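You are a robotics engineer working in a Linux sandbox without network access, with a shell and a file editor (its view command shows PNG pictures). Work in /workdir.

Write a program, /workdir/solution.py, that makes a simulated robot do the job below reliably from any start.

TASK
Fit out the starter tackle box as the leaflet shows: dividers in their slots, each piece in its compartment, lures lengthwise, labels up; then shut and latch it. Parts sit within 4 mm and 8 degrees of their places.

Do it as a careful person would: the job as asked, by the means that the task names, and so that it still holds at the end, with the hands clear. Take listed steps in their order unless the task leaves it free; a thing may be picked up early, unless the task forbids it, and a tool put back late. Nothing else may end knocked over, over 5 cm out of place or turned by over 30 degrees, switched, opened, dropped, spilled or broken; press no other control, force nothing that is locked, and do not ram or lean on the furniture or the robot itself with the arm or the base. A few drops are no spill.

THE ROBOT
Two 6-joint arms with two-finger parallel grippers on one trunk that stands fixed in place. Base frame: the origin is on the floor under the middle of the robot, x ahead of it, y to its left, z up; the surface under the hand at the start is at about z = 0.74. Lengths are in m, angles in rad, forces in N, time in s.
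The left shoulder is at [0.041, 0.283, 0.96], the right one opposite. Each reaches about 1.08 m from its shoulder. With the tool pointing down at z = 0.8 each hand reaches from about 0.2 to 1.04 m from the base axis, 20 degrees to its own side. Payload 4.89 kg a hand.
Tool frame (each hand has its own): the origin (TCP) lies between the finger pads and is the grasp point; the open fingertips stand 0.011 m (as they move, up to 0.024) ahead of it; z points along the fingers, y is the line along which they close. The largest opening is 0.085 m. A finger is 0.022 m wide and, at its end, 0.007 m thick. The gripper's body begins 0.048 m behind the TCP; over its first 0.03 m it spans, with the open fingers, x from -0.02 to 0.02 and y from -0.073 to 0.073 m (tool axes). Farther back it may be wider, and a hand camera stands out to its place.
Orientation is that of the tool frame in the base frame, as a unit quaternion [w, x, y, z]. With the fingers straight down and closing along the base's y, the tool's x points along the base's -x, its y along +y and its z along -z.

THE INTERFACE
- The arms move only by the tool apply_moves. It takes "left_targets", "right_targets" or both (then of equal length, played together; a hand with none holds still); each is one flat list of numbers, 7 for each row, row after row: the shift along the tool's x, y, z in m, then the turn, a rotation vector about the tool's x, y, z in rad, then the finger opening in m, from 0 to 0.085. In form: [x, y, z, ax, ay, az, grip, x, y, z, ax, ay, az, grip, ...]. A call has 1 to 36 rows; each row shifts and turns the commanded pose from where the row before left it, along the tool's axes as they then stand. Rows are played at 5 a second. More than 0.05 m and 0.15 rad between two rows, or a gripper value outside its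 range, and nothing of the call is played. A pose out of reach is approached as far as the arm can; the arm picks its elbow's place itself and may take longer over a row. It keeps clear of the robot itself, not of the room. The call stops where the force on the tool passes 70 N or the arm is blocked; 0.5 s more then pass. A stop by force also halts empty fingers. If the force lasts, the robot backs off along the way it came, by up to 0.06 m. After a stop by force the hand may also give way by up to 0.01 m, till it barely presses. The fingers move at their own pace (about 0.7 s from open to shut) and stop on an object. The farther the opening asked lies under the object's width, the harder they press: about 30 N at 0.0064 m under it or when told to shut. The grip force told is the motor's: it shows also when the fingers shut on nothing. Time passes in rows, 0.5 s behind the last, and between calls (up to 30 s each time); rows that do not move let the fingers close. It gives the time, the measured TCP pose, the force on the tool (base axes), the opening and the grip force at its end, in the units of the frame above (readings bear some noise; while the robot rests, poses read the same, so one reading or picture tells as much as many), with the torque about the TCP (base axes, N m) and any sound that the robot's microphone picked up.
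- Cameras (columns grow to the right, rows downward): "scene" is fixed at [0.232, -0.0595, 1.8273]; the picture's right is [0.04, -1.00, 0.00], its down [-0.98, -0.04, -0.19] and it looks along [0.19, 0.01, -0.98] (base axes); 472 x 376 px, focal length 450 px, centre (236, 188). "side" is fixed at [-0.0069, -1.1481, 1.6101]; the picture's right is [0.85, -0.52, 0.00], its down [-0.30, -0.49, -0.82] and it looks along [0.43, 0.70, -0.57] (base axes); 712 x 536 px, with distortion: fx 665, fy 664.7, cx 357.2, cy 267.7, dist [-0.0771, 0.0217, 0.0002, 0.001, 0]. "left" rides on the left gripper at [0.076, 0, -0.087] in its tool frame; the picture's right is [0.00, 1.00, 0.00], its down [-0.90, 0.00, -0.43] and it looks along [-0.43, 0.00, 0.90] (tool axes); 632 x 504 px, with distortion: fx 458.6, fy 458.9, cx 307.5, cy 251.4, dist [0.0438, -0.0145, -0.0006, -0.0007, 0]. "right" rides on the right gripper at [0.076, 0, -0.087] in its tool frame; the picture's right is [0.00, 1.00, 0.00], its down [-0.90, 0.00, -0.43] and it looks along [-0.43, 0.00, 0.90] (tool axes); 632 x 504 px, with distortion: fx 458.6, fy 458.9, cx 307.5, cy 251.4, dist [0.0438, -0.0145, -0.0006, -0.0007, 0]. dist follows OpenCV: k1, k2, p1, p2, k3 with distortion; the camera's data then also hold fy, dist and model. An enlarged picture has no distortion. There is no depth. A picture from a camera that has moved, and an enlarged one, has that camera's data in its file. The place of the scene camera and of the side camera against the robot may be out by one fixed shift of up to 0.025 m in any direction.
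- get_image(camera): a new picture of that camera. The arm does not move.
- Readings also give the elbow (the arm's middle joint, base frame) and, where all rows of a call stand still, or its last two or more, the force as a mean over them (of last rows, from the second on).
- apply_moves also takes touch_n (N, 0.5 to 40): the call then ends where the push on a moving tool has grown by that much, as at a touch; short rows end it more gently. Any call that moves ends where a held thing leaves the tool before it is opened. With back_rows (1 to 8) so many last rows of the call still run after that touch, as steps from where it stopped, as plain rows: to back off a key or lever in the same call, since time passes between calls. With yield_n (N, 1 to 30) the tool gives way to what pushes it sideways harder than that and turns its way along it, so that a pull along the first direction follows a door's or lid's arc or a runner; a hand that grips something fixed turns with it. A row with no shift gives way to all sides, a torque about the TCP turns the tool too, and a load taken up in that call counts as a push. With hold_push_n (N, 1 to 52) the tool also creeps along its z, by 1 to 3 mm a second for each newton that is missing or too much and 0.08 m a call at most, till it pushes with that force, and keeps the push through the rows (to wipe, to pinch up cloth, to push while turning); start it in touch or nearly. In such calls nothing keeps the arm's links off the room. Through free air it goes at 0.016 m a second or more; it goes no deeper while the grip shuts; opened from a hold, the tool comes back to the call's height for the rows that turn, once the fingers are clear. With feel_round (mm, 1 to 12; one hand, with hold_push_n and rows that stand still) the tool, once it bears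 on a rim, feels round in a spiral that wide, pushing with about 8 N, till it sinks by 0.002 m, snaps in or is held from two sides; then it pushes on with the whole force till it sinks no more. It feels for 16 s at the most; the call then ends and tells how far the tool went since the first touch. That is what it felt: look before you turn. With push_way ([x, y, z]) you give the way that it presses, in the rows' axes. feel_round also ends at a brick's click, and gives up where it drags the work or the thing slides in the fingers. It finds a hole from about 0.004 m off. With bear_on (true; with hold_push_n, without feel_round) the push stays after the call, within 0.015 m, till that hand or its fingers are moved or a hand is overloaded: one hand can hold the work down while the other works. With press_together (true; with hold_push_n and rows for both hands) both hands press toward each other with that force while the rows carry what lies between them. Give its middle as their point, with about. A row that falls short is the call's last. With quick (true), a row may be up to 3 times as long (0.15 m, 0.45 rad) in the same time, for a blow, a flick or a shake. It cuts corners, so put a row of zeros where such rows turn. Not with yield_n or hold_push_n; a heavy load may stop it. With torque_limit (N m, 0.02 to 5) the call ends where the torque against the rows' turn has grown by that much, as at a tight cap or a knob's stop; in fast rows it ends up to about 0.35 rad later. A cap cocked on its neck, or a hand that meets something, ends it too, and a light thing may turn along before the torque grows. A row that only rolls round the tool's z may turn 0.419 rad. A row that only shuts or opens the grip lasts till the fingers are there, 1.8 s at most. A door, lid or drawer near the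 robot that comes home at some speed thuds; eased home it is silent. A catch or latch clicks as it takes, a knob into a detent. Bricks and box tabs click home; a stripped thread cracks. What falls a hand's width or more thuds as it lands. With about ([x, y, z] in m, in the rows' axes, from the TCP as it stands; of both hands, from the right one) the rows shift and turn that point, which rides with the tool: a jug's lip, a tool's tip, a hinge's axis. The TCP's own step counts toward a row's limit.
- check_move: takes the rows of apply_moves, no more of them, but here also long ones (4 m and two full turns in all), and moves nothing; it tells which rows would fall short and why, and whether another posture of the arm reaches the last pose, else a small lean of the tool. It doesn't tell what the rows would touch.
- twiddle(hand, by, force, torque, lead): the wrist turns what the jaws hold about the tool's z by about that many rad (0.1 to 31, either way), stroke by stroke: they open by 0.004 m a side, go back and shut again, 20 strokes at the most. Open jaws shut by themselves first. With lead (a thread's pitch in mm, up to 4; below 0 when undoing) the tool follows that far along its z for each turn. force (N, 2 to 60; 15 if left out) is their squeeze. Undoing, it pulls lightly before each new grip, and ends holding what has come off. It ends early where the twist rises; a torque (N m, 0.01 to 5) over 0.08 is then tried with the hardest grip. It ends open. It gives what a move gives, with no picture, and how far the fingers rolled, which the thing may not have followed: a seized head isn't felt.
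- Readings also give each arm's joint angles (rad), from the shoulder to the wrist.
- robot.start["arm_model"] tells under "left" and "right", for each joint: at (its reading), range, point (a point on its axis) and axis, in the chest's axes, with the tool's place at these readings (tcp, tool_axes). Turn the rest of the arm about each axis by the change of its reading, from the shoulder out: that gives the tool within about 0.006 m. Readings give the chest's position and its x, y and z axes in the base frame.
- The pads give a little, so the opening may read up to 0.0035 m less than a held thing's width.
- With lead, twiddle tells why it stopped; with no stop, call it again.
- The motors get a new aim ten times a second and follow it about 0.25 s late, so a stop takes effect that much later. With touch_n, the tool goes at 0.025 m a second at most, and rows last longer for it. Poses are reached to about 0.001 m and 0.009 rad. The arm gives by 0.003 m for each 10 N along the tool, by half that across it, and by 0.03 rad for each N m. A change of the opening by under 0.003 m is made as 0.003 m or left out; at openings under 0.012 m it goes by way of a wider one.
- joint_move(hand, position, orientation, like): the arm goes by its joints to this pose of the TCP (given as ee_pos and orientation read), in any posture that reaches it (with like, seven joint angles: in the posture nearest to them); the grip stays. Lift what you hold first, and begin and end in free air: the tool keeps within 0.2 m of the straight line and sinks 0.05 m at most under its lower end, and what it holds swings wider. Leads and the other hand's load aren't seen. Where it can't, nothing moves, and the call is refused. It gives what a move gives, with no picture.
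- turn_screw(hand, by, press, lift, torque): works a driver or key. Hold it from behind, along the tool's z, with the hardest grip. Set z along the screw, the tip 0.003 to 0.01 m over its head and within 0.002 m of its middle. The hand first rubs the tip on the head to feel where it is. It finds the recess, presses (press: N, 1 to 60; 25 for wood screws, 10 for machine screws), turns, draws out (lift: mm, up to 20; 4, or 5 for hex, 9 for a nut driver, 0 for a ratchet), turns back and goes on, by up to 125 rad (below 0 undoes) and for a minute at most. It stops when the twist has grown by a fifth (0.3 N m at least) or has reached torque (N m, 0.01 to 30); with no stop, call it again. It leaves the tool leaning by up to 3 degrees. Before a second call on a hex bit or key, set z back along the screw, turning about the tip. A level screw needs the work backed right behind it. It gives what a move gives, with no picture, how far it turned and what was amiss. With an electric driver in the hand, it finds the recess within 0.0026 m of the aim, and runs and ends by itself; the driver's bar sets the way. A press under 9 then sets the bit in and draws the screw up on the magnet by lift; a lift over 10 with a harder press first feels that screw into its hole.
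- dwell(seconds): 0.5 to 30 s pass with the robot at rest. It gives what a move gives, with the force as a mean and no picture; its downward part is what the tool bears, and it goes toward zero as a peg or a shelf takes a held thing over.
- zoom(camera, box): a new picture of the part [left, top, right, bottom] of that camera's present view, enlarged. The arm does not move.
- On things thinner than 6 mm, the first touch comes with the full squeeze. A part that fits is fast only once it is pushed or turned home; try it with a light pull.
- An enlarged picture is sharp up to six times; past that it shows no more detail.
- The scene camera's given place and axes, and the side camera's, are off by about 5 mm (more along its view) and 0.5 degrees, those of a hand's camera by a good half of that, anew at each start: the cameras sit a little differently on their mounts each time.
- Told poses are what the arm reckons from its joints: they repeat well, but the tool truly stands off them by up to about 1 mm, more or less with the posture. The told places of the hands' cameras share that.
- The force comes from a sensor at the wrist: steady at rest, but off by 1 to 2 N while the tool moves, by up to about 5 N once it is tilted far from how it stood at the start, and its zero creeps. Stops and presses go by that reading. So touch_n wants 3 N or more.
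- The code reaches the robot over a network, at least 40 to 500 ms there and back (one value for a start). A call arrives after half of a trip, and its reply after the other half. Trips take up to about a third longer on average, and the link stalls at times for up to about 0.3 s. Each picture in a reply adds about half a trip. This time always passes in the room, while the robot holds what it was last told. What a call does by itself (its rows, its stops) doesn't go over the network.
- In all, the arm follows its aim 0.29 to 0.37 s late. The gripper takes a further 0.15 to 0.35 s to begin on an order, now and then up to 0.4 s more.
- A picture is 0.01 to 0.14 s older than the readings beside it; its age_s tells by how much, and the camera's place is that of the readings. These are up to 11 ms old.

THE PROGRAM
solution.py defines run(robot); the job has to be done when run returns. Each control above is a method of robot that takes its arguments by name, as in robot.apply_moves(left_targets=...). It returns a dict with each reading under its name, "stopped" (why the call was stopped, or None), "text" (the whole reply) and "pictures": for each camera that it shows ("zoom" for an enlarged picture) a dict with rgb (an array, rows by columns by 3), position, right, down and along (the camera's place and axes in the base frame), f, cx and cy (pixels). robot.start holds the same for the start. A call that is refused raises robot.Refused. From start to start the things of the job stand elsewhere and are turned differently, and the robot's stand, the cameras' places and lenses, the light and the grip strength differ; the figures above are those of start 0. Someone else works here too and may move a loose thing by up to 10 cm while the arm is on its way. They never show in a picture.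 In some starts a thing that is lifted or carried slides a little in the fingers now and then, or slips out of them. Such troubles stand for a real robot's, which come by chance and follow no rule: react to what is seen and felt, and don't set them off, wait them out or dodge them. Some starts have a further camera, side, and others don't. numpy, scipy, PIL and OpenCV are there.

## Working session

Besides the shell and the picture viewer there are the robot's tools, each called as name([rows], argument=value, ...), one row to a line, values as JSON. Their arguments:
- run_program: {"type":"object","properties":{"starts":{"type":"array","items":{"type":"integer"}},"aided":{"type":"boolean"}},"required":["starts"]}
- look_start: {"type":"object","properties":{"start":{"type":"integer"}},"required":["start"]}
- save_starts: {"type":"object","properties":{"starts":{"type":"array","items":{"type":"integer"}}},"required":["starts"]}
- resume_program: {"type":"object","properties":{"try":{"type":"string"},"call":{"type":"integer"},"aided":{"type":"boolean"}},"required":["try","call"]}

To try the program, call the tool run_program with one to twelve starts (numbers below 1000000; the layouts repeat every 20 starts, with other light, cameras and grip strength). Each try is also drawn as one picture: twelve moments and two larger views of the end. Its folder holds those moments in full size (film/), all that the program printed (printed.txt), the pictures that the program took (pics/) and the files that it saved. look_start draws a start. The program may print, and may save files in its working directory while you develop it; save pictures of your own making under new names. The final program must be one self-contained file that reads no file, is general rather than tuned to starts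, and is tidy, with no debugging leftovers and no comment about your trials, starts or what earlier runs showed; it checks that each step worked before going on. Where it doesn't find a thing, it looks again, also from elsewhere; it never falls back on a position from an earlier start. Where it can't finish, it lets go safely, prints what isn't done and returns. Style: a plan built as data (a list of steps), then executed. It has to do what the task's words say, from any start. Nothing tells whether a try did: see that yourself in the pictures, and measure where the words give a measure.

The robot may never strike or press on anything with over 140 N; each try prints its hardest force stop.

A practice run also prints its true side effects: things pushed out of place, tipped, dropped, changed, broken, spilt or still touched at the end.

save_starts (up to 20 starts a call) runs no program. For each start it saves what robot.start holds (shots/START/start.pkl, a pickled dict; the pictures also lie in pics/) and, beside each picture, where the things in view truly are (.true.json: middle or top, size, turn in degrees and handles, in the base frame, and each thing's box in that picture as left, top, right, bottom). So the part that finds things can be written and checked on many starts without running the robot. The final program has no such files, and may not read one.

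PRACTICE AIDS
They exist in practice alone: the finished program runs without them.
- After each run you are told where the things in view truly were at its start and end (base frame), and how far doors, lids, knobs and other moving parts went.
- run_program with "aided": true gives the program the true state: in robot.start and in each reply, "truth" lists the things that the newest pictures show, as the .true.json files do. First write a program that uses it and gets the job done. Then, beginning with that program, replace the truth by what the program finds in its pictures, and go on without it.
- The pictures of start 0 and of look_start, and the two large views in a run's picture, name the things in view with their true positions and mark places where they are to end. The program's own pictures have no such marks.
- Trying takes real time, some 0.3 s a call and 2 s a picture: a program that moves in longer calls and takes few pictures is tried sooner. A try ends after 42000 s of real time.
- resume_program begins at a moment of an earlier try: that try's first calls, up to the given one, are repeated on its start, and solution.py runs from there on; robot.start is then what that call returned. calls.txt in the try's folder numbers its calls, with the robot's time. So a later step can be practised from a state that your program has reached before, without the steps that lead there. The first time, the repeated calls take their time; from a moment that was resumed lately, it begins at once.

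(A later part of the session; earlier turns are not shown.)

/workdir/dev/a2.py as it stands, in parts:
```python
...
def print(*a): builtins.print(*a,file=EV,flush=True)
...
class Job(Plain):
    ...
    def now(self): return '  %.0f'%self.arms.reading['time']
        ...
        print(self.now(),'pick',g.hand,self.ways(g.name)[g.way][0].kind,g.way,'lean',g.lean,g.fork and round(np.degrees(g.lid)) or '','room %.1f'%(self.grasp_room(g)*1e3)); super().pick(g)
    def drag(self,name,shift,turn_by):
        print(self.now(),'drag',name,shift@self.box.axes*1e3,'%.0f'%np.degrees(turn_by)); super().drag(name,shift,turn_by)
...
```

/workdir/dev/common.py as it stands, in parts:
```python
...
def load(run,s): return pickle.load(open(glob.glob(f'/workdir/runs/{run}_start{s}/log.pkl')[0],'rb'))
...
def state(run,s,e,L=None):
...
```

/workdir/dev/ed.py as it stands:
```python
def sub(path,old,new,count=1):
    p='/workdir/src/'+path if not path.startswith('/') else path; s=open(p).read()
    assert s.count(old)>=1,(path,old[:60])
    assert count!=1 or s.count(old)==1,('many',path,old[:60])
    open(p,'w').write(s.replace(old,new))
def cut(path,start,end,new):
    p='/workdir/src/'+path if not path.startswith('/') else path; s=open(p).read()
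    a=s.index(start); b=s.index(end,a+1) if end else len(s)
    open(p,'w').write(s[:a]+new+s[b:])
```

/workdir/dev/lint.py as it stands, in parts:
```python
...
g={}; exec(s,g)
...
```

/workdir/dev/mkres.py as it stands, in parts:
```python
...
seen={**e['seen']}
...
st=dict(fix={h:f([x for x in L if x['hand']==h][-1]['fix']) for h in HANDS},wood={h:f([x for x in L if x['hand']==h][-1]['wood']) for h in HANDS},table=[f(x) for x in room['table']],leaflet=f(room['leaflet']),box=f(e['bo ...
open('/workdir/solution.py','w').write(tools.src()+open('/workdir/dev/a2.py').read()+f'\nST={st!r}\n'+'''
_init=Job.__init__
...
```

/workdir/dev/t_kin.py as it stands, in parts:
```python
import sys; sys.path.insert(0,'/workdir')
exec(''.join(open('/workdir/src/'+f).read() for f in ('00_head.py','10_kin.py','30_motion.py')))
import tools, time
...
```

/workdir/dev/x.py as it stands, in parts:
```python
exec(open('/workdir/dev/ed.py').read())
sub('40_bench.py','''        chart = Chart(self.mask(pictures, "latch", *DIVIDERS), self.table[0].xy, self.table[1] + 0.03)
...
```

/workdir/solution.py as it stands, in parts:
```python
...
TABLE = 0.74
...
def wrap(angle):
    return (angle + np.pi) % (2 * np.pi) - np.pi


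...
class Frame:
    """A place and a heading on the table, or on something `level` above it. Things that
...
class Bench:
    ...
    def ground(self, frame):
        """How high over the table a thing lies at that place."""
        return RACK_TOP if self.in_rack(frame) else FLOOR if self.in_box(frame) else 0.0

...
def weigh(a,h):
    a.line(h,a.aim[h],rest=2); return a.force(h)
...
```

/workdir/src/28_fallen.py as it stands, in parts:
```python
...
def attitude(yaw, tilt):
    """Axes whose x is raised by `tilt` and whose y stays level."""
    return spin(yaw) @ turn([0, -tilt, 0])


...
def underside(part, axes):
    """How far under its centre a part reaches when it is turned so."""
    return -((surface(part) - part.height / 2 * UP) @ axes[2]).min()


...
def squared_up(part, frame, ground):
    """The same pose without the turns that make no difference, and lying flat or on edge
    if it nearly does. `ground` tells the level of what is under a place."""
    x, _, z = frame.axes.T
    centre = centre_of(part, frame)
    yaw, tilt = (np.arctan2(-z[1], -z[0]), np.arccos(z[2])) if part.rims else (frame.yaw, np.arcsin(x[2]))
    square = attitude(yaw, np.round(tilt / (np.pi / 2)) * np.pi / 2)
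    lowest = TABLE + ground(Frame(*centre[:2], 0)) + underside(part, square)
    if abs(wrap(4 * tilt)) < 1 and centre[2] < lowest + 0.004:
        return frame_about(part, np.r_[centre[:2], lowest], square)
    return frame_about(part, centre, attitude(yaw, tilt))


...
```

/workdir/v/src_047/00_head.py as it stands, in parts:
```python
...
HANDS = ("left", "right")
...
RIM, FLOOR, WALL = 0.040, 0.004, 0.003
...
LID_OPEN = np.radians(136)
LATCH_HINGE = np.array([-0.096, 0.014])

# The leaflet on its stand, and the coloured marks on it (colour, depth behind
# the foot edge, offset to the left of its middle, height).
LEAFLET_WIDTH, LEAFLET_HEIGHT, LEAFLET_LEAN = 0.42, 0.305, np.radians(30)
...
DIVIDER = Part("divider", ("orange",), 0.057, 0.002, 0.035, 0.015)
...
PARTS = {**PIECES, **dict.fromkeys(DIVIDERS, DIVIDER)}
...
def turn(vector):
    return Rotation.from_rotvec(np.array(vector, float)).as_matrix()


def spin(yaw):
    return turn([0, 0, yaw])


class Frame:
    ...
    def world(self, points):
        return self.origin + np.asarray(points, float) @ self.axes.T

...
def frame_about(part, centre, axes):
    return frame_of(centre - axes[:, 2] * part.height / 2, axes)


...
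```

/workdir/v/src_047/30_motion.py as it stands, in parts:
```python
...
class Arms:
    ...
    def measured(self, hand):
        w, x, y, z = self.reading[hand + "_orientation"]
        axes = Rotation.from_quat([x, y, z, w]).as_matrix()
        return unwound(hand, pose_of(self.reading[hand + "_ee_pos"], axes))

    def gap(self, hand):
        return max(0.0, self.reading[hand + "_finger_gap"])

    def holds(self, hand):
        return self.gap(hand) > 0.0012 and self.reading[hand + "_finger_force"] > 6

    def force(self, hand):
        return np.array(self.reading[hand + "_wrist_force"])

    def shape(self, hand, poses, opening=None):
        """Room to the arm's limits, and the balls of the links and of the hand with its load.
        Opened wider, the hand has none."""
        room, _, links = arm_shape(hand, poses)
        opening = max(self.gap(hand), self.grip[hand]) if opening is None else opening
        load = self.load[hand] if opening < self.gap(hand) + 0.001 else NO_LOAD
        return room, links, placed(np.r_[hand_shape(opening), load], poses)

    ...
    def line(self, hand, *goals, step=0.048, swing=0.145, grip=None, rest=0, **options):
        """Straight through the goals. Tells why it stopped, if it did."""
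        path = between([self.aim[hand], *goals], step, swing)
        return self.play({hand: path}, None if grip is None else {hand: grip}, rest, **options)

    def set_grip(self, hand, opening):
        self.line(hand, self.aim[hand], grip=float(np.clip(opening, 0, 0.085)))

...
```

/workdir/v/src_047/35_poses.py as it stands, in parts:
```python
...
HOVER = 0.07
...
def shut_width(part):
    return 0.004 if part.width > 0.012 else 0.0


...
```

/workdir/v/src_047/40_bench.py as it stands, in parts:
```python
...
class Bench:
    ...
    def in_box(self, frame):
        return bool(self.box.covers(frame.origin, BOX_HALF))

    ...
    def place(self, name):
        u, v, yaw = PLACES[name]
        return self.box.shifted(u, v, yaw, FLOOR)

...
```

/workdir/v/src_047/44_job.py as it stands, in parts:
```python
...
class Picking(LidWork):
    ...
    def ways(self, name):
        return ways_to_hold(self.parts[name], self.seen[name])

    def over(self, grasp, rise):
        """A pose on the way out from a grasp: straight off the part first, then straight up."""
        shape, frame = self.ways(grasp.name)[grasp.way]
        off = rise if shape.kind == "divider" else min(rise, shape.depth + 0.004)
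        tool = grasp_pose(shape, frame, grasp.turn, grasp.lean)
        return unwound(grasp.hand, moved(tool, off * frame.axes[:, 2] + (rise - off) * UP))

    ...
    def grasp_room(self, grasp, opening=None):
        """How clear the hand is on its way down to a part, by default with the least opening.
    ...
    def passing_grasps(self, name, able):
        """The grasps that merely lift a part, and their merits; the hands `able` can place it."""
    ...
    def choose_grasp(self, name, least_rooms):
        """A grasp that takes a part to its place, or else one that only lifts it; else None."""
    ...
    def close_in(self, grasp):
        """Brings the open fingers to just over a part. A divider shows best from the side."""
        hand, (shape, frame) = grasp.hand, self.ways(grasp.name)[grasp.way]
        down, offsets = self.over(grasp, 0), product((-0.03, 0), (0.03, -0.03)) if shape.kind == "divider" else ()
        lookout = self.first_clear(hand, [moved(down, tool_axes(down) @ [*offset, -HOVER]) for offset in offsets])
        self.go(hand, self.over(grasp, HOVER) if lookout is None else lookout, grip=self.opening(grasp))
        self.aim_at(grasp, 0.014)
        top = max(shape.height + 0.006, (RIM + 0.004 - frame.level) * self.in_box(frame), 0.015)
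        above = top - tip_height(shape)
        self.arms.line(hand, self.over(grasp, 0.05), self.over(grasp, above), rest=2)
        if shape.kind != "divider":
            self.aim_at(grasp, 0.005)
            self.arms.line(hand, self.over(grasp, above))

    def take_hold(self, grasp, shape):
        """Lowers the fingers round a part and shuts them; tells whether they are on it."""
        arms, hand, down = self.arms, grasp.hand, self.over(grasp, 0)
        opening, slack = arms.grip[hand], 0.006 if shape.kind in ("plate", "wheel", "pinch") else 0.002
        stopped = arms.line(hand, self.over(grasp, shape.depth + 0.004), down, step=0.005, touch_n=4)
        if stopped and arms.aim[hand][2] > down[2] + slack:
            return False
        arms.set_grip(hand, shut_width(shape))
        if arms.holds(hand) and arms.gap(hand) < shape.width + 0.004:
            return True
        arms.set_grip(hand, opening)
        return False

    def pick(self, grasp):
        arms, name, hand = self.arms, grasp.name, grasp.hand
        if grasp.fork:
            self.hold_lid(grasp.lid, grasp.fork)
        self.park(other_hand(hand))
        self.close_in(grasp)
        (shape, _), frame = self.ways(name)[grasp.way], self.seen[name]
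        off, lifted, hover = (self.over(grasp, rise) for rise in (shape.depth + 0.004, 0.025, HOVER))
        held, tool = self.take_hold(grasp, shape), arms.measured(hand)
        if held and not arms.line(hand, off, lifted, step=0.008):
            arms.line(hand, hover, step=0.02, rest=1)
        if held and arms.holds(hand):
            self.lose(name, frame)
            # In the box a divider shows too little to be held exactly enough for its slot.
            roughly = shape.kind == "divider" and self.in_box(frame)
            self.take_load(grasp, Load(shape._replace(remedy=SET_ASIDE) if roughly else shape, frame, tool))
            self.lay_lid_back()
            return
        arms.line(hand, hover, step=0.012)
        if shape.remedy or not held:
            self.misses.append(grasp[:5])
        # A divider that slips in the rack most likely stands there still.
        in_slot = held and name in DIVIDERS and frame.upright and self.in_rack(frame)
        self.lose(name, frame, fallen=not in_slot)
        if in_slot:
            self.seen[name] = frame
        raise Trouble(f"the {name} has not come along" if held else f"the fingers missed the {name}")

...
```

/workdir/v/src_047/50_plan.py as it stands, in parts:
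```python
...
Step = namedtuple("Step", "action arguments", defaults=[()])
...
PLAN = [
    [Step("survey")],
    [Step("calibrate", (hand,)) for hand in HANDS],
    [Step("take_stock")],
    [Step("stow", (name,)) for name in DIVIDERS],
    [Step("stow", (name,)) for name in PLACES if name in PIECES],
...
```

```bash
cd /workdir && cat > /tmp/e.py <<'E'
exec(open('/workdir/dev/ed.py').read())
cut('44_job.py','    def take_hold(self, grasp, shape):','    def pick(self, grasp):','''    def take_hold(self, grasp, shape):
        """Lowers the fingers round a part, shuts them and lifts it a little; gives the tool's
        pose on the part. It lets go again if it has missed, or if the box comes along."""
        arms, hand, down = self.arms, grasp.hand, self.over(grasp, 0)
        opening, slack = arms.grip[hand], 0.006 if shape.kind in ("plate", "wheel", "pinch") else 0.002
        off, lifted = self.over(grasp, shape.depth + 0.004), self.over(grasp, 0.025)
        unloaded = arms.load_on(hand) if shape.kind != "ball" and self.in_box(self.seen[grasp.name]) else None
        if arms.line(hand, off, down, step=0.005, touch_n=4) and arms.aim[hand][2] > down[2] + slack:
            return None
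        arms.set_grip(hand, shut_width(shape))
        down, tool = arms.aim[hand], arms.measured(hand)
        if arms.holds(hand) and arms.gap(hand) < shape.width + 0.004:
            stopped = arms.line(hand, off, lifted, step=0.008)
            if not arms.holds(hand) or not stopped and (unloaded is None or arms.load_on(hand) < unloaded + BOX_LIFT):
                return tool
            arms.line(hand, off, down, step=0.005, touch_n=8)
        arms.set_grip(hand, opening)
        return None

''')
sub('44_job.py','''        off, lifted, hover = (self.over(grasp, rise) for rise in (shape.depth + 0.004, 0.025, HOVER))
        held, tool = self.take_hold(grasp, shape), arms.measured(hand)
        if held and not arms.line(hand, off, lifted, step=0.008):
            arms.line(hand, hover, step=0.02, rest=1)
        if held and arms.holds(hand):
''','''        tool, hover = self.take_hold(grasp, shape), self.over(grasp, HOVER)
        held = tool is not None
        arms.line(hand, hover, step=0.02 if arms.holds(hand) else 0.012, rest=1)
        if held and arms.holds(hand):
''')
sub('44_job.py','''            return
        arms.line(hand, hover, step=0.012)
        if shape.remedy or not held:''','''            return
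        if shape.remedy or not held:''')
sub('30_motion.py','''    def shape(self, hand, poses, opening=None):''','''    def load_on(self, hand):
        """The downward force on a hand at rest."""
        self.line(hand, self.aim[hand], rest=2)
        return -self.force(hand)[2]

    def shape(self, hand, poses, opening=None):''')
sub('00_head.py','''LATCH_HINGE = np.array([-0.096, 0.014])
''','''LATCH_HINGE = np.array([-0.096, 0.014])
# The force that raises one side of the box; of the parts only the sinker weighs as much.
BOX_LIFT = 1.9
''')
E
python /tmp/e.py; sed -n '/def take_hold/,/def forget_misses/p' src/44_job.py
```

```text
    def take_hold(self, grasp, shape):
        """Lowers the fingers round a part, shuts them and lifts it a little; gives the tool's
        pose on the part. It lets go again if it has missed, or if the box comes along."""
        arms, hand, down = self.arms, grasp.hand, self.over(grasp, 0)
        opening, slack = arms.grip[hand], 0.006 if shape.kind in ("plate", "wheel", "pinch") else 0.002
        off, lifted = self.over(grasp, shape.depth + 0.004), self.over(grasp, 0.025)
        unloaded = arms.load_on(hand) if shape.kind != "ball" and self.in_box(self.seen[grasp.name]) else None
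        if arms.line(hand, off, down, step=0.005, touch_n=4) and arms.aim[hand][2] > down[2] + slack:
            return None
        arms.set_grip(hand, shut_width(shape))
        down, tool = arms.aim[hand], arms.measured(hand)
        if arms.holds(hand) and arms.gap(hand) < shape.width + 0.004:
            stopped = arms.line(hand, off, lifted, step=0.008)
            if not arms.holds(hand) or not stopped and (unloaded is None or arms.load_on(hand) < unloaded + BOX_LIFT):
                return tool
            arms.line(hand, off, down, step=0.005, touch_n=8)
        arms.set_grip(hand, opening)
        return None

    def pick(self, grasp):
        arms, name, hand = self.arms, grasp.name, grasp.hand
        if grasp.fork:
            self.hold_lid(grasp.lid, grasp.fork)
        self.park(other_hand(hand))
        self.close_in(grasp)
        (shape, _), frame = self.ways(name)[grasp.way], self.seen[name]
        tool, hover = self.take_hold(grasp, shape), self.over(grasp, HOVER)
        held = tool is not None
        arms.line(hand, hover, step=0.02 if arms.holds(hand) else 0.012, rest=1)
        if held and arms.holds(hand):
            self.lose(name, frame)
            # In the box a divider shows too little to be held exactly enough for its slot.
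            roughly = shape.kind == "divider" and self.in_box(frame)
            self.take_load(grasp, Load(shape._replace(remedy=SET_ASIDE) if roughly else shape, frame, tool))
            self.lay_lid_back()
            return
        if shape.remedy or not held:
            self.misses.append(grasp[:5])
        # A divider that slips in the rack most likely stands there still.
        in_slot = held and name in DIVIDERS and frame.upright and self.in_rack(frame)
        self.lose(name, frame, fallen=not in_slot)
        if in_slot:
            self.seen[name] = frame
        raise Trouble(f"the {name} has not come along" if held else f"the fingers missed the {name}")

    def forget_misses(self, name):
```

```bash
cd /workdir && cp v/src_047/44_job.py v/src_047/30_motion.py src/ && cat > /tmp/e.py <<'E'
exec(open('/workdir/dev/ed.py').read())
sub('44_job.py','''    def pick(self, grasp):''','''    def lift_free(self, grasp, shape, unloaded):
        """Lifts a part a little. If the force tells that the box comes along, it sets that down again."""
        arms, hand, off = self.arms, grasp.hand, self.over(grasp, shape.depth + 0.004)
        arms.line(hand, off, self.over(grasp, 0.025), step=0.008, rest=2)
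        heavy = shape.kind != "ball" and (unloaded - arms.force(hand))[2] > BOX_LIFT
        if heavy and self.in_box(self.seen[grasp.name]):
            arms.line(hand, off, self.over(grasp, 0), step=0.005, touch_n=8)
            arms.set_grip(hand, self.opening(grasp))
            return False
        return True

    def pick(self, grasp):''')
sub('44_job.py','''        (shape, _), frame = self.ways(name)[grasp.way], self.seen[name]
        off, lifted, hover = (self.over(grasp, rise) for rise in (shape.depth + 0.004, 0.025, HOVER))
        held, tool = self.take_hold(grasp, shape), arms.measured(hand)
        if held and not arms.line(hand, off, lifted, step=0.008):
            arms.line(hand, hover, step=0.02, rest=1)
        if held and arms.holds(hand):
''','''        (shape, _), frame, unloaded = self.ways(name)[grasp.way], self.seen[name], arms.force(hand)
        held, tool = self.take_hold(grasp, shape), arms.measured(hand)
        held = held and self.lift_free(grasp, shape, unloaded)
        arms.line(hand, self.over(grasp, HOVER), step=0.02 if arms.holds(hand) else 0.012, rest=1)
        if held and arms.holds(hand):
''')
sub('44_job.py','''            return
        arms.line(hand, hover, step=0.012)
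        if shape.remedy or not held:''','''            return
        if shape.remedy or not held:''')
sub('44_job.py','''            self.arms.line(hand, self.over(grasp, above))
''','''            self.arms.line(hand, self.over(grasp, above), rest=2)
''')
sub('00_head.py','''# The force that raises one side of the box; of the parts only the sinker weighs as much.''','''# The least force that raises one side of the box. Of the parts, only the sinker weighs as much.''')
sub('/workdir/dev/a2.py','''    def drag(self,name,shift,turn_by):''','''    def lift_free(self,g,shape,unloaded):
        ok=super().lift_free(g,shape,unloaded); print(self.now(),'lift',g.name,ok,'%.1f N'%(unloaded-self.arms.force(g.hand))[2]); return ok
    def drag(self,name,shift,turn_by):''')
E
python /tmp/e.py; python dev/lint.py; cat > /tmp/rig.py <<'E'
def rig(self):
    n='bead jar'; self.fallen.add(n); self.last_seen[n]=self.place(n)
    c=self.box.world([-.0947,-.006,.0233]); self.seen[n]=frame_about(PARTS[n],c,self.box.axes@attitude(1.0,np.radians(169)))
Job.rig=rig
PLAN[:0]=[[Step('rig')]]
E
OMP_NUM_THREADS=1 python dev/mkres.py 047 274 "stow bead jar" /tmp/rig.py
```

```text
unused []
no attr set()
long [] lines 2623
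047_start274 call 373
```

resume_program(try="047_start274", call=415, aided=true)

```text
start 274: the program ran to its end; ended at 2170 s after 388 calls; force stops 0; side effects: none; picture: runs/049_start274/film.png
truly, at the start (base frame, m): starter tackle box middle [0.554, -0.03, 0.76], turned -13.0 degrees; divider middle [0.611, 0.336, 0.762], turned -75.0 degrees; divider middle [0.62, 0.304, 0.762], turned -75.0 degrees; divider middle [0.629, 0.271, 0.762], turned -75.0 degrees; divider middle [0.638, 0.238, 0.762], turned -75.0 degrees; divider middle [0.646, 0.205, 0.762], turned -75.0 degrees; divider middle [0.655, 0.172, 0.762], turned -75.0 degrees; leader spool middle [0.44, 0.144, 0.749], turned 33.0 degrees; popper middle [0.485, -0.296, 0.749], turned 61.0 degrees; split shot tin middle [0.537, 0.477, 0.75], turned 57.0 degrees; bead jar middle [0.428, 0.351, 0.754], turned 40.0 degrees; bobber middle [0.555, -0.31, 0.756], turned -76.0 degrees; crankbait middle [0.749, -0.253, 0.748], turned -81.0 degrees; crankbait middle [0.457, -0.444, 0.748], turned -141.0 degrees; cannonball sinker middle [0.398, -0.208, 0.753], turned -40.0 degrees; hook tin middle [0.513, 0.292, 0.75], turned 41.0 degrees
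truly, at the end (base frame, m): starter tackle box middle [0.557, -0.04, 0.76], turned -16.0 degrees; divider middle [0.521, 0.034, 0.761], turned -16.0 degrees; divider middle [0.627, 0.004, 0.761], turned -16.0 degrees; divider middle [0.504, -0.025, 0.761], turned -16.0 degrees; divider middle [0.575, -0.044, 0.761], turned -16.0 degrees; divider middle [0.523, -0.093, 0.761], turned -16.0 degrees; divider middle [0.594, -0.113, 0.761], turned -16.0 degrees; leader spool middle [0.493, 0.041, 0.753], turned -51.0 degrees; popper middle [0.574, 0.021, 0.753], turned -17.0 degrees; split shot tin middle [0.654, -0.005, 0.754], turned -54.0 degrees; bead jar middle [0.477, -0.018, 0.758], turned -173.0 degrees; bobber middle [0.54, -0.034, 0.76], turned -2.0 degrees; crankbait middle [0.62, -0.058, 0.752], turned -16.0 degrees; crankbait middle [0.478, -0.08, 0.752], turned -16.0 degrees; cannonball sinker middle [0.558, -0.105, 0.757], turned 38.0 degrees; hook tin middle [0.62, -0.121, 0.754], turned 58.0 degrees
```

```bash
cd /workdir && cut -c1-150 runs/049_start274/events.txt | grep -v "touch\|^  RESULT" | head -90
```

```text
1088 > rig
1088 > stow bead jar
  1088 pick right tin 0 lean 0  room 2.2
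  1120 lift bead jar False -0.8 N
stow bead jar: the fingers missed the bead jar
  1124 BOX True 6.8 look_at_box
  1144 all bead jar [-0.4 -0.4  0. ] tilt 90 true 90 box [-95.7  -6.7  25. ] wheel
  1144 pick right wheel 0 lean 0  room 1.0
  1195 lift bead jar False 0.6 N
stow bead jar: the fingers missed the bead jar
  1199 BOX True 2.5 look_at_box
  1219 all bead jar [-0.5 -1.3  0. ] tilt 90 true 90 box [-95.5  -7.   25. ] wheel
  1219 drag bead jar [6.8 4.3 0. ] 0
stow bead jar: the bead jar had to be drawn clear
  1292 all bead jar [ 0.8 -0.7  0. ] tilt 90 true 90 box [-86.4  -1.4  25. ] wheel
  1292 pick right wheel 1 lean 0  room 3.4
  1332 lift bead jar True -0.1 N
  1334 hand over
  inhand [ 0.4 -0.1 30.4] tilt 134 tool 46
  1360 set aside
  1391 ALLERR bead jar [ 0.   2.5 -5.5] tilt 163 true 180 box [-203.8  194.9    8.5] tin
stow bead jar: the bead jar has to be taken up anew
  1391 pick left tin 0 lean 0  room 20.0
  1433 lift bead jar True -0.2 N
  1435 hand over
  1454 STOP stopped in row 1 (right hand): the held thing left the tool; the commanded pose is now the measured one
stow bead jar: the right hand has not got the bead jar
  1456 set aside
  1488 all bead jar [-1.1 -0.9  0.5] tilt 180 true 180 box [-188.   136.6   14.5] tin
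stow bead jar: the bead jar has to be taken up anew
  1488 pick left tin 0 lean 0  room 20.0
  1530 lift bead jar True 2.0 N
  1531 hand over
  inhand [-1.9 -0.  34.2] tilt 86 tool 86
  1559 set aside
  1592 all bead jar [ 1.  -0.5  0.5] tilt 0 true 0 box [-198.7  195.3   14.5] tin
stow bead jar: the bead jar has to be taken up anew
  1592 pick left tin 0 lean 0  room 20.0
  1632 MISS bead jar 1
stow bead jar: the fingers missed the bead jar
  1655 all bead jar [-0.  -0.7  0.5] tilt 0 true 0 box [-180.3  245.7   14.5] tin
  1655 pick left tin 0 lean 0  room 12.2
  1703 lift bead jar True 1.0 N
  1720 drag bead jar [4.9 3.6 0. ] -0
1739 > stow hook tin
  1739 pick left tin 0 lean 0  room 19.1
  1757 lift hook tin True -0.3 N
  1775 drag hook tin [ 2.3 -4.3  0. ] -0
1793 > stow popper
  1793 pick right lure 0 lean 0  room 20.0
  1812 lift popper True -0.1 N
  1817 BOX False 0.0 check_box
1839 > stow green crankbait
  1839 pick right lure 0 lean 0  room 20.0
  1857 lift green crankbait True 0.3 N
1880 > stow purple crankbait
  1880 pick right lure 0 lean 0  room 20.0
  1899 lift purple crankbait True 0.2 N
  1923 drag purple crankbait [-2.  -0.2  0. ] 1
1946 > stow bobber
  1946 pick right ball 0 lean 0  room 20.0
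  1965 lift bobber True 0.5 N
1988 > stow sinker
  1988 pick right ball 0 lean 0  room 20.0
  2007 lift sinker True 1.5 N
2030 > restore dividers
2030 > stow sinker
2041 > stow bobber
2049 > stow purple crankbait
2056 > stow green crankbait
2064 > stow popper
2076 > stow hook tin
2079 > stow bead jar
2082 > stow split shot tin
2086 > stow leader spool
2088 > shut lid
2123 > latch
  2153 heard: click
The box is fitted out, shut and latched.
```

```bash
cd /workdir && cat > /tmp/e.py <<'E'
exec(open('/workdir/dev/ed.py').read())
sub('30_motion.py','''    def shape(self, hand, poses, opening=None):''','''    def weigh(self, hand):
        """The downward force on a hand at rest."""
        self.line(hand, self.aim[hand], rest=2)
        return -self.force(hand)[2]

    def shape(self, hand, poses, opening=None):''')
sub('44_job.py','''        arms.line(hand, off, self.over(grasp, 0.025), step=0.008, rest=2)
        heavy = shape.kind != "ball" and (unloaded - arms.force(hand))[2] > BOX_LIFT
        if heavy and self.in_box(self.seen[grasp.name]):
''','''        arms.line(hand, off, self.over(grasp, 0.025), step=0.008)
        if shape.kind != "ball" and self.in_box(self.seen[grasp.name]) and arms.weigh(hand) > unloaded + BOX_LIFT:
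''')
sub('44_job.py','''self.seen[name], arms.force(hand)
''','''self.seen[name], arms.weigh(hand)
''')
sub('44_job.py','''            self.arms.line(hand, self.over(grasp, above), rest=2)
''','''            self.arms.line(hand, self.over(grasp, above))
''')
sub('28_fallen.py','''    lowest = TABLE + ground(Frame(*centre[:2], 0)) + underside(part, square)
    if abs(wrap(4 * tilt)) < 1 and centre[2] < lowest + 0.004:
''','''    level = TABLE + ground(Frame(*centre[:2], 0))
    lowest, sunk = level + underside(part, square), centre[2] < level + underside(part, frame.axes) - 0.004
    if abs(wrap(4 * tilt)) < (1.75 if sunk else 1) and centre[2] < lowest + 0.004:
''')
sub('/workdir/dev/a2.py',"""'%.1f N'%(unloaded-self.arms.force(g.hand))[2]""","""'%.1f N'%(self.arms.weigh(g.hand)-unloaded)""")
E
python /tmp/e.py; python dev/lint.py; cat src/*.py > solution.py; rm -rf v/src_050; cp -r src v/src_050; OMP_NUM_THREADS=1 python -c "import solution; print('ok')"; uptime
```

```text
unused []
no attr set()
long [] lines 2628
ok
 13:41:22 up 11:04,  0 users,  load average: 0.14, 0.09, 0.09
```

run_program(starts=[320,321,322,323,324,325])

```text
start 320: the program ran to its end; ended at 850 s after 495 calls; force stops 0; side effects: none; picture: runs/050_start320/film.png
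truly, at the start (base frame, m): starter tackle box middle [0.495, -0.094, 0.76], turned -110.0 degrees; divider middle [0.53, 0.255, 0.762], turned -90.0 degrees; divider middle [0.53, 0.221, 0.762], turned -90.0 degrees; divider middle [0.53, 0.187, 0.762], turned -90.0 degrees; divider middle [0.53, 0.153, 0.762], turned -90.0 degrees; divider middle [0.53, 0.119, 0.762], turned -90.0 degrees; divider middle [0.53, 0.085, 0.762], turned -90.0 degrees; leader spool middle [0.417, 0.203, 0.749], turned 67.0 degrees; popper middle [0.588, -0.505, 0.749], turned 14.0 degrees; split shot tin middle [0.385, 0.097, 0.75], turned -139.0 degrees; bead jar middle [0.615, 0.186, 0.754], turned -73.0 degrees; bobber middle [0.614, -0.281, 0.756], turned -121.0 degrees; crankbait middle [0.452, -0.296, 0.748], turned 112.0 degrees; crankbait middle [0.313, -0.195, 0.748], turned -27.0 degrees; cannonball sinker middle [0.465, -0.431, 0.753], turned -106.0 degrees; hook tin middle [0.305, 0.007, 0.75], turned -106.0 degrees
truly, at the end (base frame, m): starter tackle box middle [0.49, -0.095, 0.76], turned -110.0 degrees; divider middle [0.566, -0.063, 0.761], turned -110.0 degrees; divider middle [0.529, -0.167, 0.761], turned -110.0 degrees; divider middle [0.508, -0.043, 0.761], turned -110.0 degrees; divider middle [0.484, -0.111, 0.761], turned -110.0 degrees; divider middle [0.439, -0.057, 0.761], turned -109.0 degrees; divider middle [0.414, -0.126, 0.761], turned -110.0 degrees; leader spool middle [0.576, -0.037, 0.753], turned 48.0 degrees; popper middle [0.547, -0.116, 0.753], turned -110.0 degrees; split shot tin middle [0.518, -0.193, 0.754], turned -178.0 degrees; bead jar middle [0.518, -0.018, 0.758], turned -64.0 degrees; bobber middle [0.496, -0.077, 0.76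], turned -126.0 degrees; crankbait middle [0.469, -0.155, 0.752], turned -109.0 degrees; crankbait middle [0.454, -0.014, 0.752], turned -110.0 degrees; cannonball sinker middle [0.426, -0.091, 0.757], turned -126.0 degrees; hook tin middle [0.404, -0.151, 0.754], turned -88.0 degrees
The box is fitted out, shut and latched.

start 321: the program ran to its end; ended at 1088 s after 569 calls; force stops 0; side effects: none; picture: runs/050_start321/film.png
truly, at the start (base frame, m): starter tackle box middle [0.661, -0.011, 0.76], turned 4.0 degrees; divider middle [0.554, 0.315, 0.762], turned -58.0 degrees; divider middle [0.572, 0.286, 0.762], turned -58.0 degrees; divider middle [0.59, 0.257, 0.762], turned -58.0 degrees; divider middle [0.608, 0.228, 0.762], turned -58.0 degrees; divider middle [0.626, 0.2, 0.762], turned -58.0 degrees; divider middle [0.644, 0.171, 0.762], turned -58.0 degrees; leader spool middle [0.5, 0.012, 0.749], turned 80.0 degrees; popper middle [0.391, -0.331, 0.749], turned 132.0 degrees; split shot tin middle [0.377, 0.074, 0.75], turned -130.0 degrees; bead jar middle [0.322, 0.194, 0.754], turned 3.0 degrees; bobber middle [0.624, -0.285, 0.756], turned 32.0 degrees; crankbait middle [0.394, -0.024, 0.748], turned 174.0 degrees; crankbait middle [0.492, -0.069, 0.748], turned -112.0 degrees; cannonball sinker middle [0.528, -0.388, 0.753], turned 5.0 degrees; hook tin middle [0.427, 0.2, 0.75], turned 143.0 degrees
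truly, at the end (base frame, m): starter tackle box middle [0.667, -0.02, 0.76], turned 6.0 degrees; divider middle [0.605, 0.035, 0.761], turned 6.0 degrees; divider middle [0.715, 0.047, 0.761], turned 6.0 degrees; divider middle [0.612, -0.026, 0.761], turned -174.0 degrees; divider middle [0.684, -0.018, 0.761], turned -174.0 degrees; divider middle [0.656, -0.083, 0.761], turned -174.0 degrees; divider middle [0.728, -0.075, 0.761], turned -174.0 degrees; leader spool middle [0.577, 0.032, 0.753], turned 115.0 degrees; popper middle [0.659, 0.041, 0.753], turned 5.0 degrees; split shot tin middle [0.743, 0.05, 0.754], turned 149.0 degrees; bead jar middle [0.584, -0.029, 0.758], turned 10.0 degrees; bobber middle [0.649, -0.021, 0.76], turned -47.0 degrees; crankbait middle [0.731, -0.013, 0.752], turned 6.0 degrees; crankbait middle [0.61, -0.087, 0.752], turned 5.0 degrees; cannonball sinker middle [0.692, -0.077, 0.757], turned -81.0 degrees; hook tin middle [0.756, -0.071, 0.754], turned 122.0 degrees
stow green crankbait: the green crankbait is no longer where it was
The box is fitted out, shut and latched.

start 322: the program ran to its end; ended at 1180 s after 534 calls; force stops 0; side effects: none; picture: runs/050_start322/film.png
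truly, at the start (base frame, m): starter tackle box middle [0.63, -0.043, 0.76], turned 149.0 degrees; divider middle [0.607, 0.323, 0.762], turned -67.0 degrees; divider middle [0.62, 0.292, 0.762], turned -67.0 degrees; divider middle [0.633, 0.26, 0.762], turned -67.0 degrees; divider middle [0.646, 0.229, 0.762], turned -67.0 degrees; divider middle [0.659, 0.198, 0.762], turned -67.0 degrees; divider middle [0.673, 0.166, 0.762], turned -67.0 degrees; leader spool middle [0.505, 0.289, 0.749], turned 148.0 degrees; popper middle [0.424, -0.368, 0.749], turned 89.0 degrees; split shot tin middle [0.476, 0.15, 0.75], turned 20.0 degrees; bead jar middle [0.439, -0.015, 0.754], turned 52.0 degrees; bobber middle [0.623, -0.246, 0.756], turned -64.0 degrees; crankbait middle [0.792, -0.301, 0.748], turned 79.0 degrees; crankbait middle [0.622, -0.455, 0.748], turned -119.0 degrees; cannonball sinker middle [0.502, -0.281, 0.753], turned -169.0 degrees; hook tin middle [0.858, 0.213, 0.75], turned 55.0 degrees
truly, at the end (base frame, m): starter tackle box middle [0.628, -0.05, 0.76], turned 149.0 degrees; divider middle [0.643, -0.13, 0.761], turned -31.0 degrees; divider middle [0.549, -0.073, 0.761], turned -31.0 degrees; divider middle [0.675, -0.078, 0.761], turned -31.0 degrees; divider middle [0.613, -0.04, 0.761], turned -31.0 degrees; divider middle [0.675, -0.007, 0.761], turned -31.0 degrees; divider middle [0.613, 0.031, 0.761], turned 149.0 degrees; leader spool middle [0.668, -0.144, 0.753], turned -29.0 degrees; popper middle [0.596, -0.103, 0.753], turned 148.0 degrees; split shot tin middle [0.526, -0.058, 0.754], turned 74.0 degrees; bead jar middle [0.698, -0.093, 0.758], turned 54.0 degrees; bobber middle [0.645, -0.058, 0.76], turned -7.0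 degrees; crankbait middle [0.573, -0.017, 0.752], turned 148.0 degrees; crankbait middle [0.715, -0.031, 0.752], turned 149.0 degrees; cannonball sinker middle [0.644, 0.012, 0.757], turned -111.0 degrees; hook tin middle [0.588, 0.046, 0.754], turned 56.0 degrees
stow divider 6: the divider 6 does not stand in its slot
stow divider 6: the divider 6 has to be taken up anew
The box is fitted out, shut and latched.

start 323: the program ran to its end; ended at 1307 s after 466 calls; force stops 0; side effects: none; picture: runs/050_start323/film.png
truly, at the start (base frame, m): starter tackle box middle [0.584, -0.101, 0.76], turned -139.0 degrees; divider middle [0.697, 0.253, 0.762], turned -89.0 degrees; divider middle [0.698, 0.219, 0.762], turned -89.0 degrees; divider middle [0.699, 0.185, 0.762], turned -89.0 degrees; divider middle [0.699, 0.151, 0.762], turned -89.0 degrees; divider middle [0.7, 0.117, 0.762], turned -89.0 degrees; divider middle [0.701, 0.083, 0.762], turned -89.0 degrees; leader spool middle [0.795, 0.178, 0.749], turned 86.0 degrees; popper middle [0.566, -0.284, 0.749], turned 173.0 degrees; split shot tin middle [0.694, 0.315, 0.75], turned 168.0 degrees; bead jar middle [0.53, 0.283, 0.754], turned -19.0 degrees; bobber middle [0.799, -0.016, 0.756], turned -32.0 degrees; crankbait middle [0.701, -0.535, 0.748], turned -73.0 degrees; crankbait middle [0.498, -0.391, 0.748], turned 54.0 degrees; cannonball sinker middle [0.431, -0.37, 0.753], turned -168.0 degrees; hook tin middle [0.511, 0.143, 0.75], turned -140.0 degrees
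truly, at the end (base frame, m): starter tackle box middle [0.592, -0.1, 0.76], turned -140.0 degrees; divider middle [0.673, -0.111, 0.761], turned -140.0 degrees; divider middle [0.589, -0.182, 0.761], turned -140.0 degrees; divider middle [0.635, -0.064, 0.761], turned -140.0 degrees; divider middle [0.578, -0.111, 0.761], turned -140.0 degrees; divider middle [0.602, -0.007, 0.745], turned -49.0 degrees; divider middle [0.511, -0.089, 0.761], turned -140.0 degrees; leader spool middle [0.795, 0.178, 0.749], turned 86.0 degrees; popper middle [0.566, -0.284, 0.749], turned 173.0 degrees; split shot tin middle [0.694, 0.315, 0.75], turned 168.0 degrees; bead jar middle [0.53, 0.283, 0.754], turned -19.0 degrees; bobber middle [0.799, -0.016, 0.756], turned -32.0 degrees; crankbait middle [0.701, -0.535, 0.748], turned -73.0 degrees; crankbait middle [0.498, -0.391, 0.748], turned 54.0 degrees; cannonball sinker middle [0.431, -0.37, 0.753], turned -168.0 degrees; hook tin middle [0.511, 0.143, 0.75], turned -140.0 degrees
stow divider 5: the left hand did not get there: stopped in row 8 (left hand): the held thing left the tool; the commanded pose is now the measured one
stow divider 5: the divider 5 has slipped out
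stow divider 5: the divider 5 had to be drawn clear
stow divider 5: the divider 5 had to be drawn clear
stow divider 5: the divider 5 had to be drawn clear
make room round the divider 5: there is none to gain
stow divider 5: the fingers missed the divider 5
make room round the divider 5: there is none to gain
stow divider 5: the fingers missed the divider 5
make room round the divider 5: there is none to gain
stow divider 5: the fingers missed the divider 5
make room round the divider 5: there is none to gain
stow divider 5: the fingers missed the divider 5
make room round the divider 5: there is none to gain
stow divider 5: the fingers missed the divider 5
make room round the divider 5: there is none to gain
stow divider 5: the fingers missed the divider 5
make room round the divider 5: there is none to gain
stow divider 5: the fingers missed the divider 5
make room round the divider 5: there is none to gain
stow divider 5: the fingers missed the divider 5
make room round the divider 5: there is none to gain
stow divider 5: the fingers missed the divider 5
make room round the divider 5: there is none to gain
stow divider 5: the fingers missed the divider 5
make room round the divider 5: there is none to gain
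stow divider 5: the fingers missed the divider 5
make room round the divider 5: there is none to gain
stow divider 5: the fingers missed the divider 5
make room round the divider 5: there is none to gain
stow divider 5: the fingers missed the divider 5
Not done: stow divider 5, stow leader spool, stow split shot tin, stow bead jar, stow hook tin, stow popper, stow green crankbait, stow purple crankbait, stow bobber, stow sinker, restore dividers, shut lid, latch

start 324: the program ran to its end; ended at 1043 s after 492 calls; force stops 0; side effects: none; picture: runs/050_start324/film.png
truly, at the start (base frame, m): starter tackle box middle [0.493, -0.057, 0.76], turned -179.0 degrees; divider middle [0.48, 0.3, 0.762], turned -101.0 degrees; divider middle [0.473, 0.266, 0.762], turned -101.0 degrees; divider middle [0.467, 0.233, 0.762], turned -101.0 degrees; divider middle [0.46, 0.2, 0.762], turned -101.0 degrees; divider middle [0.454, 0.166, 0.762], turned -101.0 degrees; divider middle [0.447, 0.133, 0.762], turned -101.0 degrees; leader spool middle [0.381, 0.393, 0.749], turned -64.0 degrees; popper middle [0.549, -0.394, 0.749], turned -132.0 degrees; split shot tin middle [0.631, 0.412, 0.75], turned 7.0 degrees; bead jar middle [0.325, 0.234, 0.754], turned 35.0 degrees; bobber middle [0.332, -0.135, 0.756], turned 113.0 degrees; crankbait middle [0.354, -0.219, 0.748], turned -113.0 degrees; crankbait middle [0.303, 0.014, 0.748], turned -155.0 degrees; cannonball sinker middle [0.336, -0.339, 0.753], turned -179.0 degrees; hook tin middle [0.326, 0.146, 0.75], turned 17.0 degrees
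truly, at the end (base frame, m): starter tackle box middle [0.501, -0.067, 0.76], turned -178.0 degrees; divider middle [0.558, -0.127, 0.761], turned -178.0 degrees; divider middle [0.448, -0.13, 0.761], turned -178.0 degrees; divider middle [0.557, -0.066, 0.761], turned -178.0 degrees; divider middle [0.483, -0.068, 0.761], turned -178.0 degrees; divider middle [0.517, -0.006, 0.761], turned -178.0 degrees; divider middle [0.444, -0.008, 0.761], turned -178.0 degrees; leader spool middle [0.586, -0.126, 0.753], turned -155.0 degrees; popper middle [0.502, -0.128, 0.753], turned -178.0 degrees; split shot tin middle [0.42, -0.13, 0.754], turned -75.0 degrees; bead jar middle [0.583, -0.066, 0.758], turned 35.0 degrees; bobber middle [0.518, -0.067, 0.76], turned 24.0 degrees; crankbait middle [0.436, -0.07, 0.752], turned -179.0 degrees; crankbait middle [0.564, -0.005, 0.752], turned -179.0 degrees; cannonball sinker middle [0.481, -0.008, 0.757], turned -177.0 degrees; hook tin middle [0.417, -0.008, 0.754], turned 16.0 degrees
The box is fitted out, shut and latched.

start 325: the program ran to its end; ended at 998 s after 522 calls; force stops 0; side effects: none; picture: runs/050_start325/film.png
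truly, at the start (base frame, m): starter tackle box middle [0.642, -0.098, 0.76], turned -12.0 degrees; divider middle [0.737, 0.278, 0.762], turned -103.0 degrees; divider middle [0.73, 0.245, 0.762], turned -103.0 degrees; divider middle [0.723, 0.212, 0.762], turned -103.0 degrees; divider middle [0.715, 0.179, 0.762], turned -103.0 degrees; divider middle [0.708, 0.146, 0.762], turned -103.0 degrees; divider middle [0.7, 0.113, 0.762], turned -103.0 degrees; leader spool middle [0.536, 0.136, 0.749], turned -53.0 degrees; popper middle [0.583, -0.492, 0.749], turned -174.0 degrees; split shot tin middle [0.44, -0.094, 0.75], turned -163.0 degrees; bead jar middle [0.583, 0.257, 0.754], turned -77.0 degrees; bobber middle [0.446, -0.206, 0.756], turned 24.0 degrees; crankbait middle [0.538, -0.307, 0.748], turned 56.0 degrees; crankbait middle [0.451, -0.308, 0.748], turned 76.0 degrees; cannonball sinker middle [0.809, -0.303, 0.753], turned 47.0 degrees; hook tin middle [0.429, 0.123, 0.75], turned -112.0 degrees
truly, at the end (base frame, m): starter tackle box middle [0.646, -0.102, 0.76], turned -12.0 degrees; divider middle [0.605, -0.031, 0.761], turned 169.0 degrees; divider middle [0.712, -0.054, 0.761], turned 169.0 degrees; divider middle [0.592, -0.091, 0.761], turned 169.0 degrees; divider middle [0.664, -0.106, 0.761], turned -12.0 degrees; divider middle [0.616, -0.158, 0.761], turned -12.0 degrees; divider middle [0.688, -0.173, 0.761], turned -12.0 degrees; leader spool middle [0.576, -0.026, 0.753], turned -2.0 degrees; popper middle [0.658, -0.042, 0.753], turned -12.0 degrees; split shot tin middle [0.739, -0.059, 0.754], turned -90.0 degrees; bead jar middle [0.565, -0.085, 0.758], turned -91.0 degrees; bobber middle [0.629, -0.099, 0.76],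 turned 134.0 degrees; crankbait middle [0.71, -0.114, 0.752], turned -12.0 degrees; crankbait middle [0.571, -0.148, 0.752], turned -12.0 degrees; cannonball sinker middle [0.652, -0.167, 0.757], turned 124.0 degrees; hook tin middle [0.715, -0.179, 0.754], turned -121.0 degrees
The box is fitted out, shut and latched.
```

```bash
cd /workdir; ls runs/050_start323/pics | grep png | tail -12; wc -l runs/050_start323/calls.txt; python - <<'E'
import glob,cv2,numpy as np
F=sorted(glob.glob('/workdir/runs/050_start323/pics/*.png')); print(len(F))
idx=[43,44,45,46,-4,-3,-2,-1]
ims=[]
for i in idx:
    im=cv2.resize(cv2.imread(F[i]),(474,378)); cv2.putText(im,F[i].split('/')[-1],(4,20),0,.6,(0,255,255),2); ims.append(im)
cv2.imwrite('/tmp/m.png',np.vstack([np.hstack(ims[:4]),np.hstack(ims[4:])]))
E
```

```text
475_left.png
478_left.png
487_left.png
489_left.png
491_left.png
493_left.png
495_left.png
504_left.png
506_left.png
508_left.png
510_left.png
512_left.png
466 runs/050_start323/calls.txt
139
```

View /tmp/m.png

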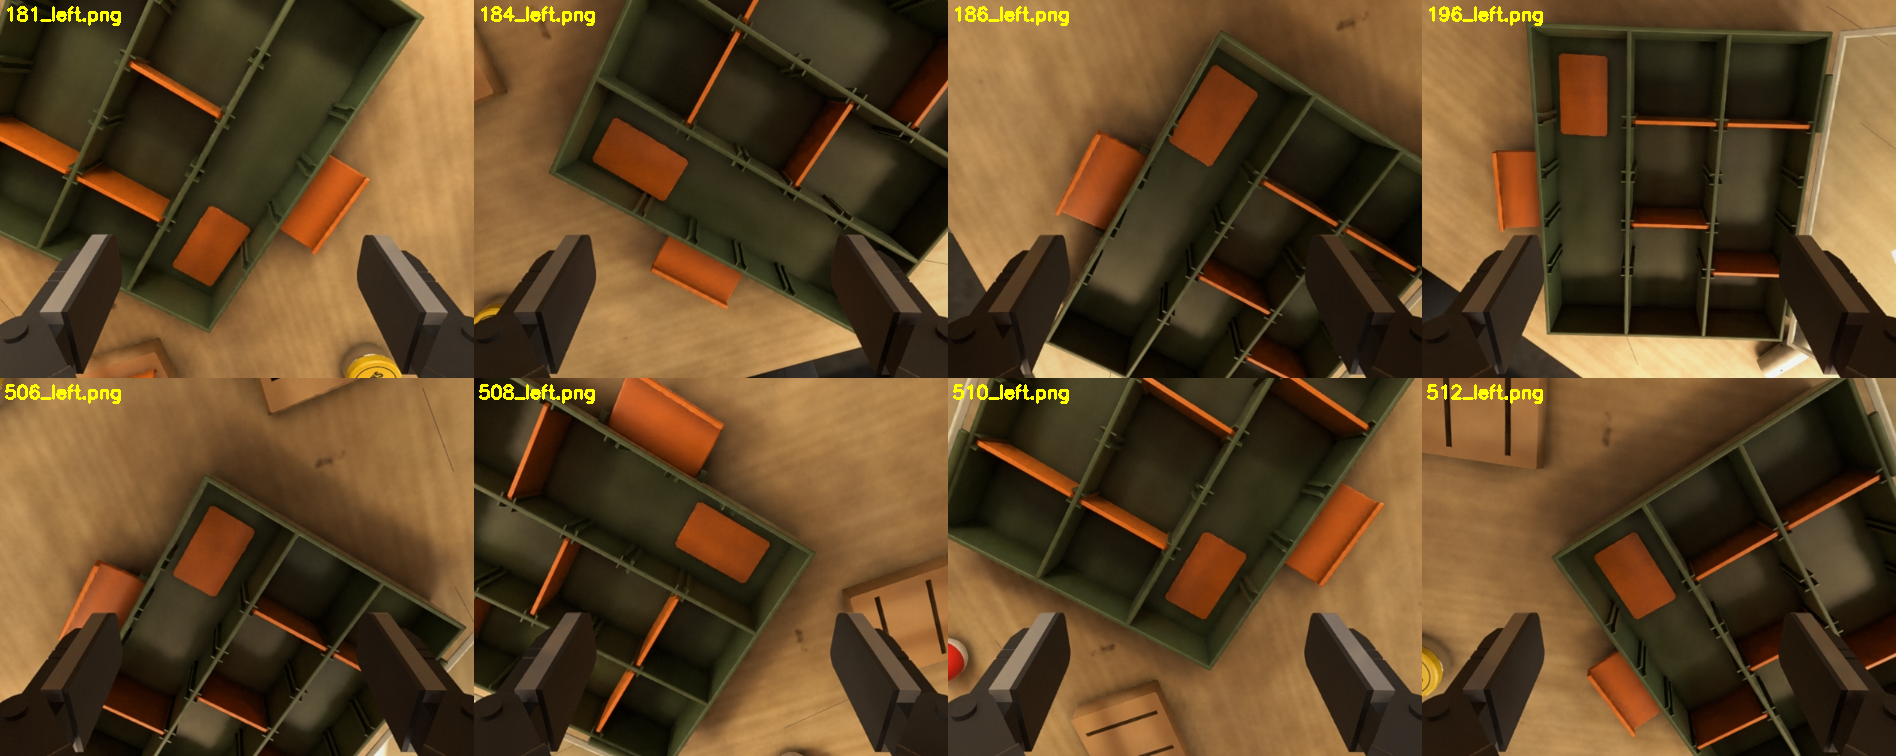

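```bash
cd /workdir && cat > dev/t_flat.py <<'E'
exec(open('/workdir/dev/common.py').read())
L=load('047',274); e=[x for x in L if x['part']=='divider 5'][0]; job=state('047',274,e,L); n='divider 5'; job.fallen.add(n); job.searches[n]=1
def flat(u,v,yaw): return frame_about(DIVIDER,job.box.world([u,v,FLOOR+.001]),spin(job.box.yaw+yaw)@turn([np.pi/2,0,0]))
if __name__=='__main__':
  for u in (-.078,-.067,-.06,-.05,-.04,-.02,0):
    job.seen[n]=flat(u,-.061,0); t0=time.time()
    R=[(job.grasp_room(g),g) for _,g in job.passing_grasps(n,set(HANDS))]
    print(u,[ '%.1f'%(1e3*max(r for r,g in R if g.way==w)) for w in (0,1)],'%.2f s'%(time.time()-t0),(g:=job.choose_grasp(n,(.0005,-.004))) and (g[1:5],job.opening(g)))
E
OMP_NUM_THREADS=1 python dev/t_flat.py; cat dev/d1.py; grep -n "plate" src/*.py
```

```text
-0.078 ['-2.5', '-2.5'] 0.32 s (('right', 0, 0, 0), np.float64(0.066))
-0.067 ['0.0', '-2.5'] 0.22 s (('right', 3.141592653589793, 0, 0), np.float64(0.06266666666666666))
-0.06 ['2.9', '-2.5'] 0.22 s (('right', 0, 0, 0), np.float64(0.066))
-0.05 ['6.1', '-2.5'] 0.23 s (('right', 3.141592653589793, 0, 0), np.float64(0.066))
-0.04 ['13.3', '-2.5'] 0.23 s (('right', 0, 0, 0), np.float64(0.066))
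-0.02 ['16.5', '-2.5'] 0.22 s (('right', 0, 0, 0), np.float64(0.066))
0 ['18.6', '-2.5'] 0.23 s (('right', 0, 0, 0), np.float64(0.066))


def _drop(self,name):
    rng=np.random.default_rng(int(abs(self.box.xy[0])*1e6)+int(name[-1])); g=self.choose_grasp(name); self.pick(g); a=self.arms; h=g.hand
    low=self.over_rack=a.aim[h].copy(); low[2]-=rng.uniform(.0,.05); low[:2]+=rng.uniform(-.004,.004,2); low[3:5]+=rng.uniform(-.15,.15,2)
    a.line(h,low,rest=1); a.set_grip(h,.02); a.rise(h,.04); self.last_seen[name]=self.last_seen[name]; self.forget_load()
Job.drop=_drop
PLAN[3:]=[[Step(a,(n,)) for n in DIVIDERS for a in('drop','stow')]]; ROUNDS=1; TRIES=4
src/35_poses.py:27:    return part.width + {"divider": 0.016, "lure": 0.022, "plate": 0.009}.get(part.kind, 0.016)
src/35_poses.py:56:        return [stand_in("plate", np.c_[z, x, y], HAND_OVER, 0.005),
src/35_poses.py:57:                stand_in("plate", np.c_[x, -z, y], SET_ASIDE, 0.005)]
src/44_job.py:157:        opening, slack = arms.grip[hand], 0.006 if shape.kind in ("plate", "wheel", "pinch") else 0.002
```

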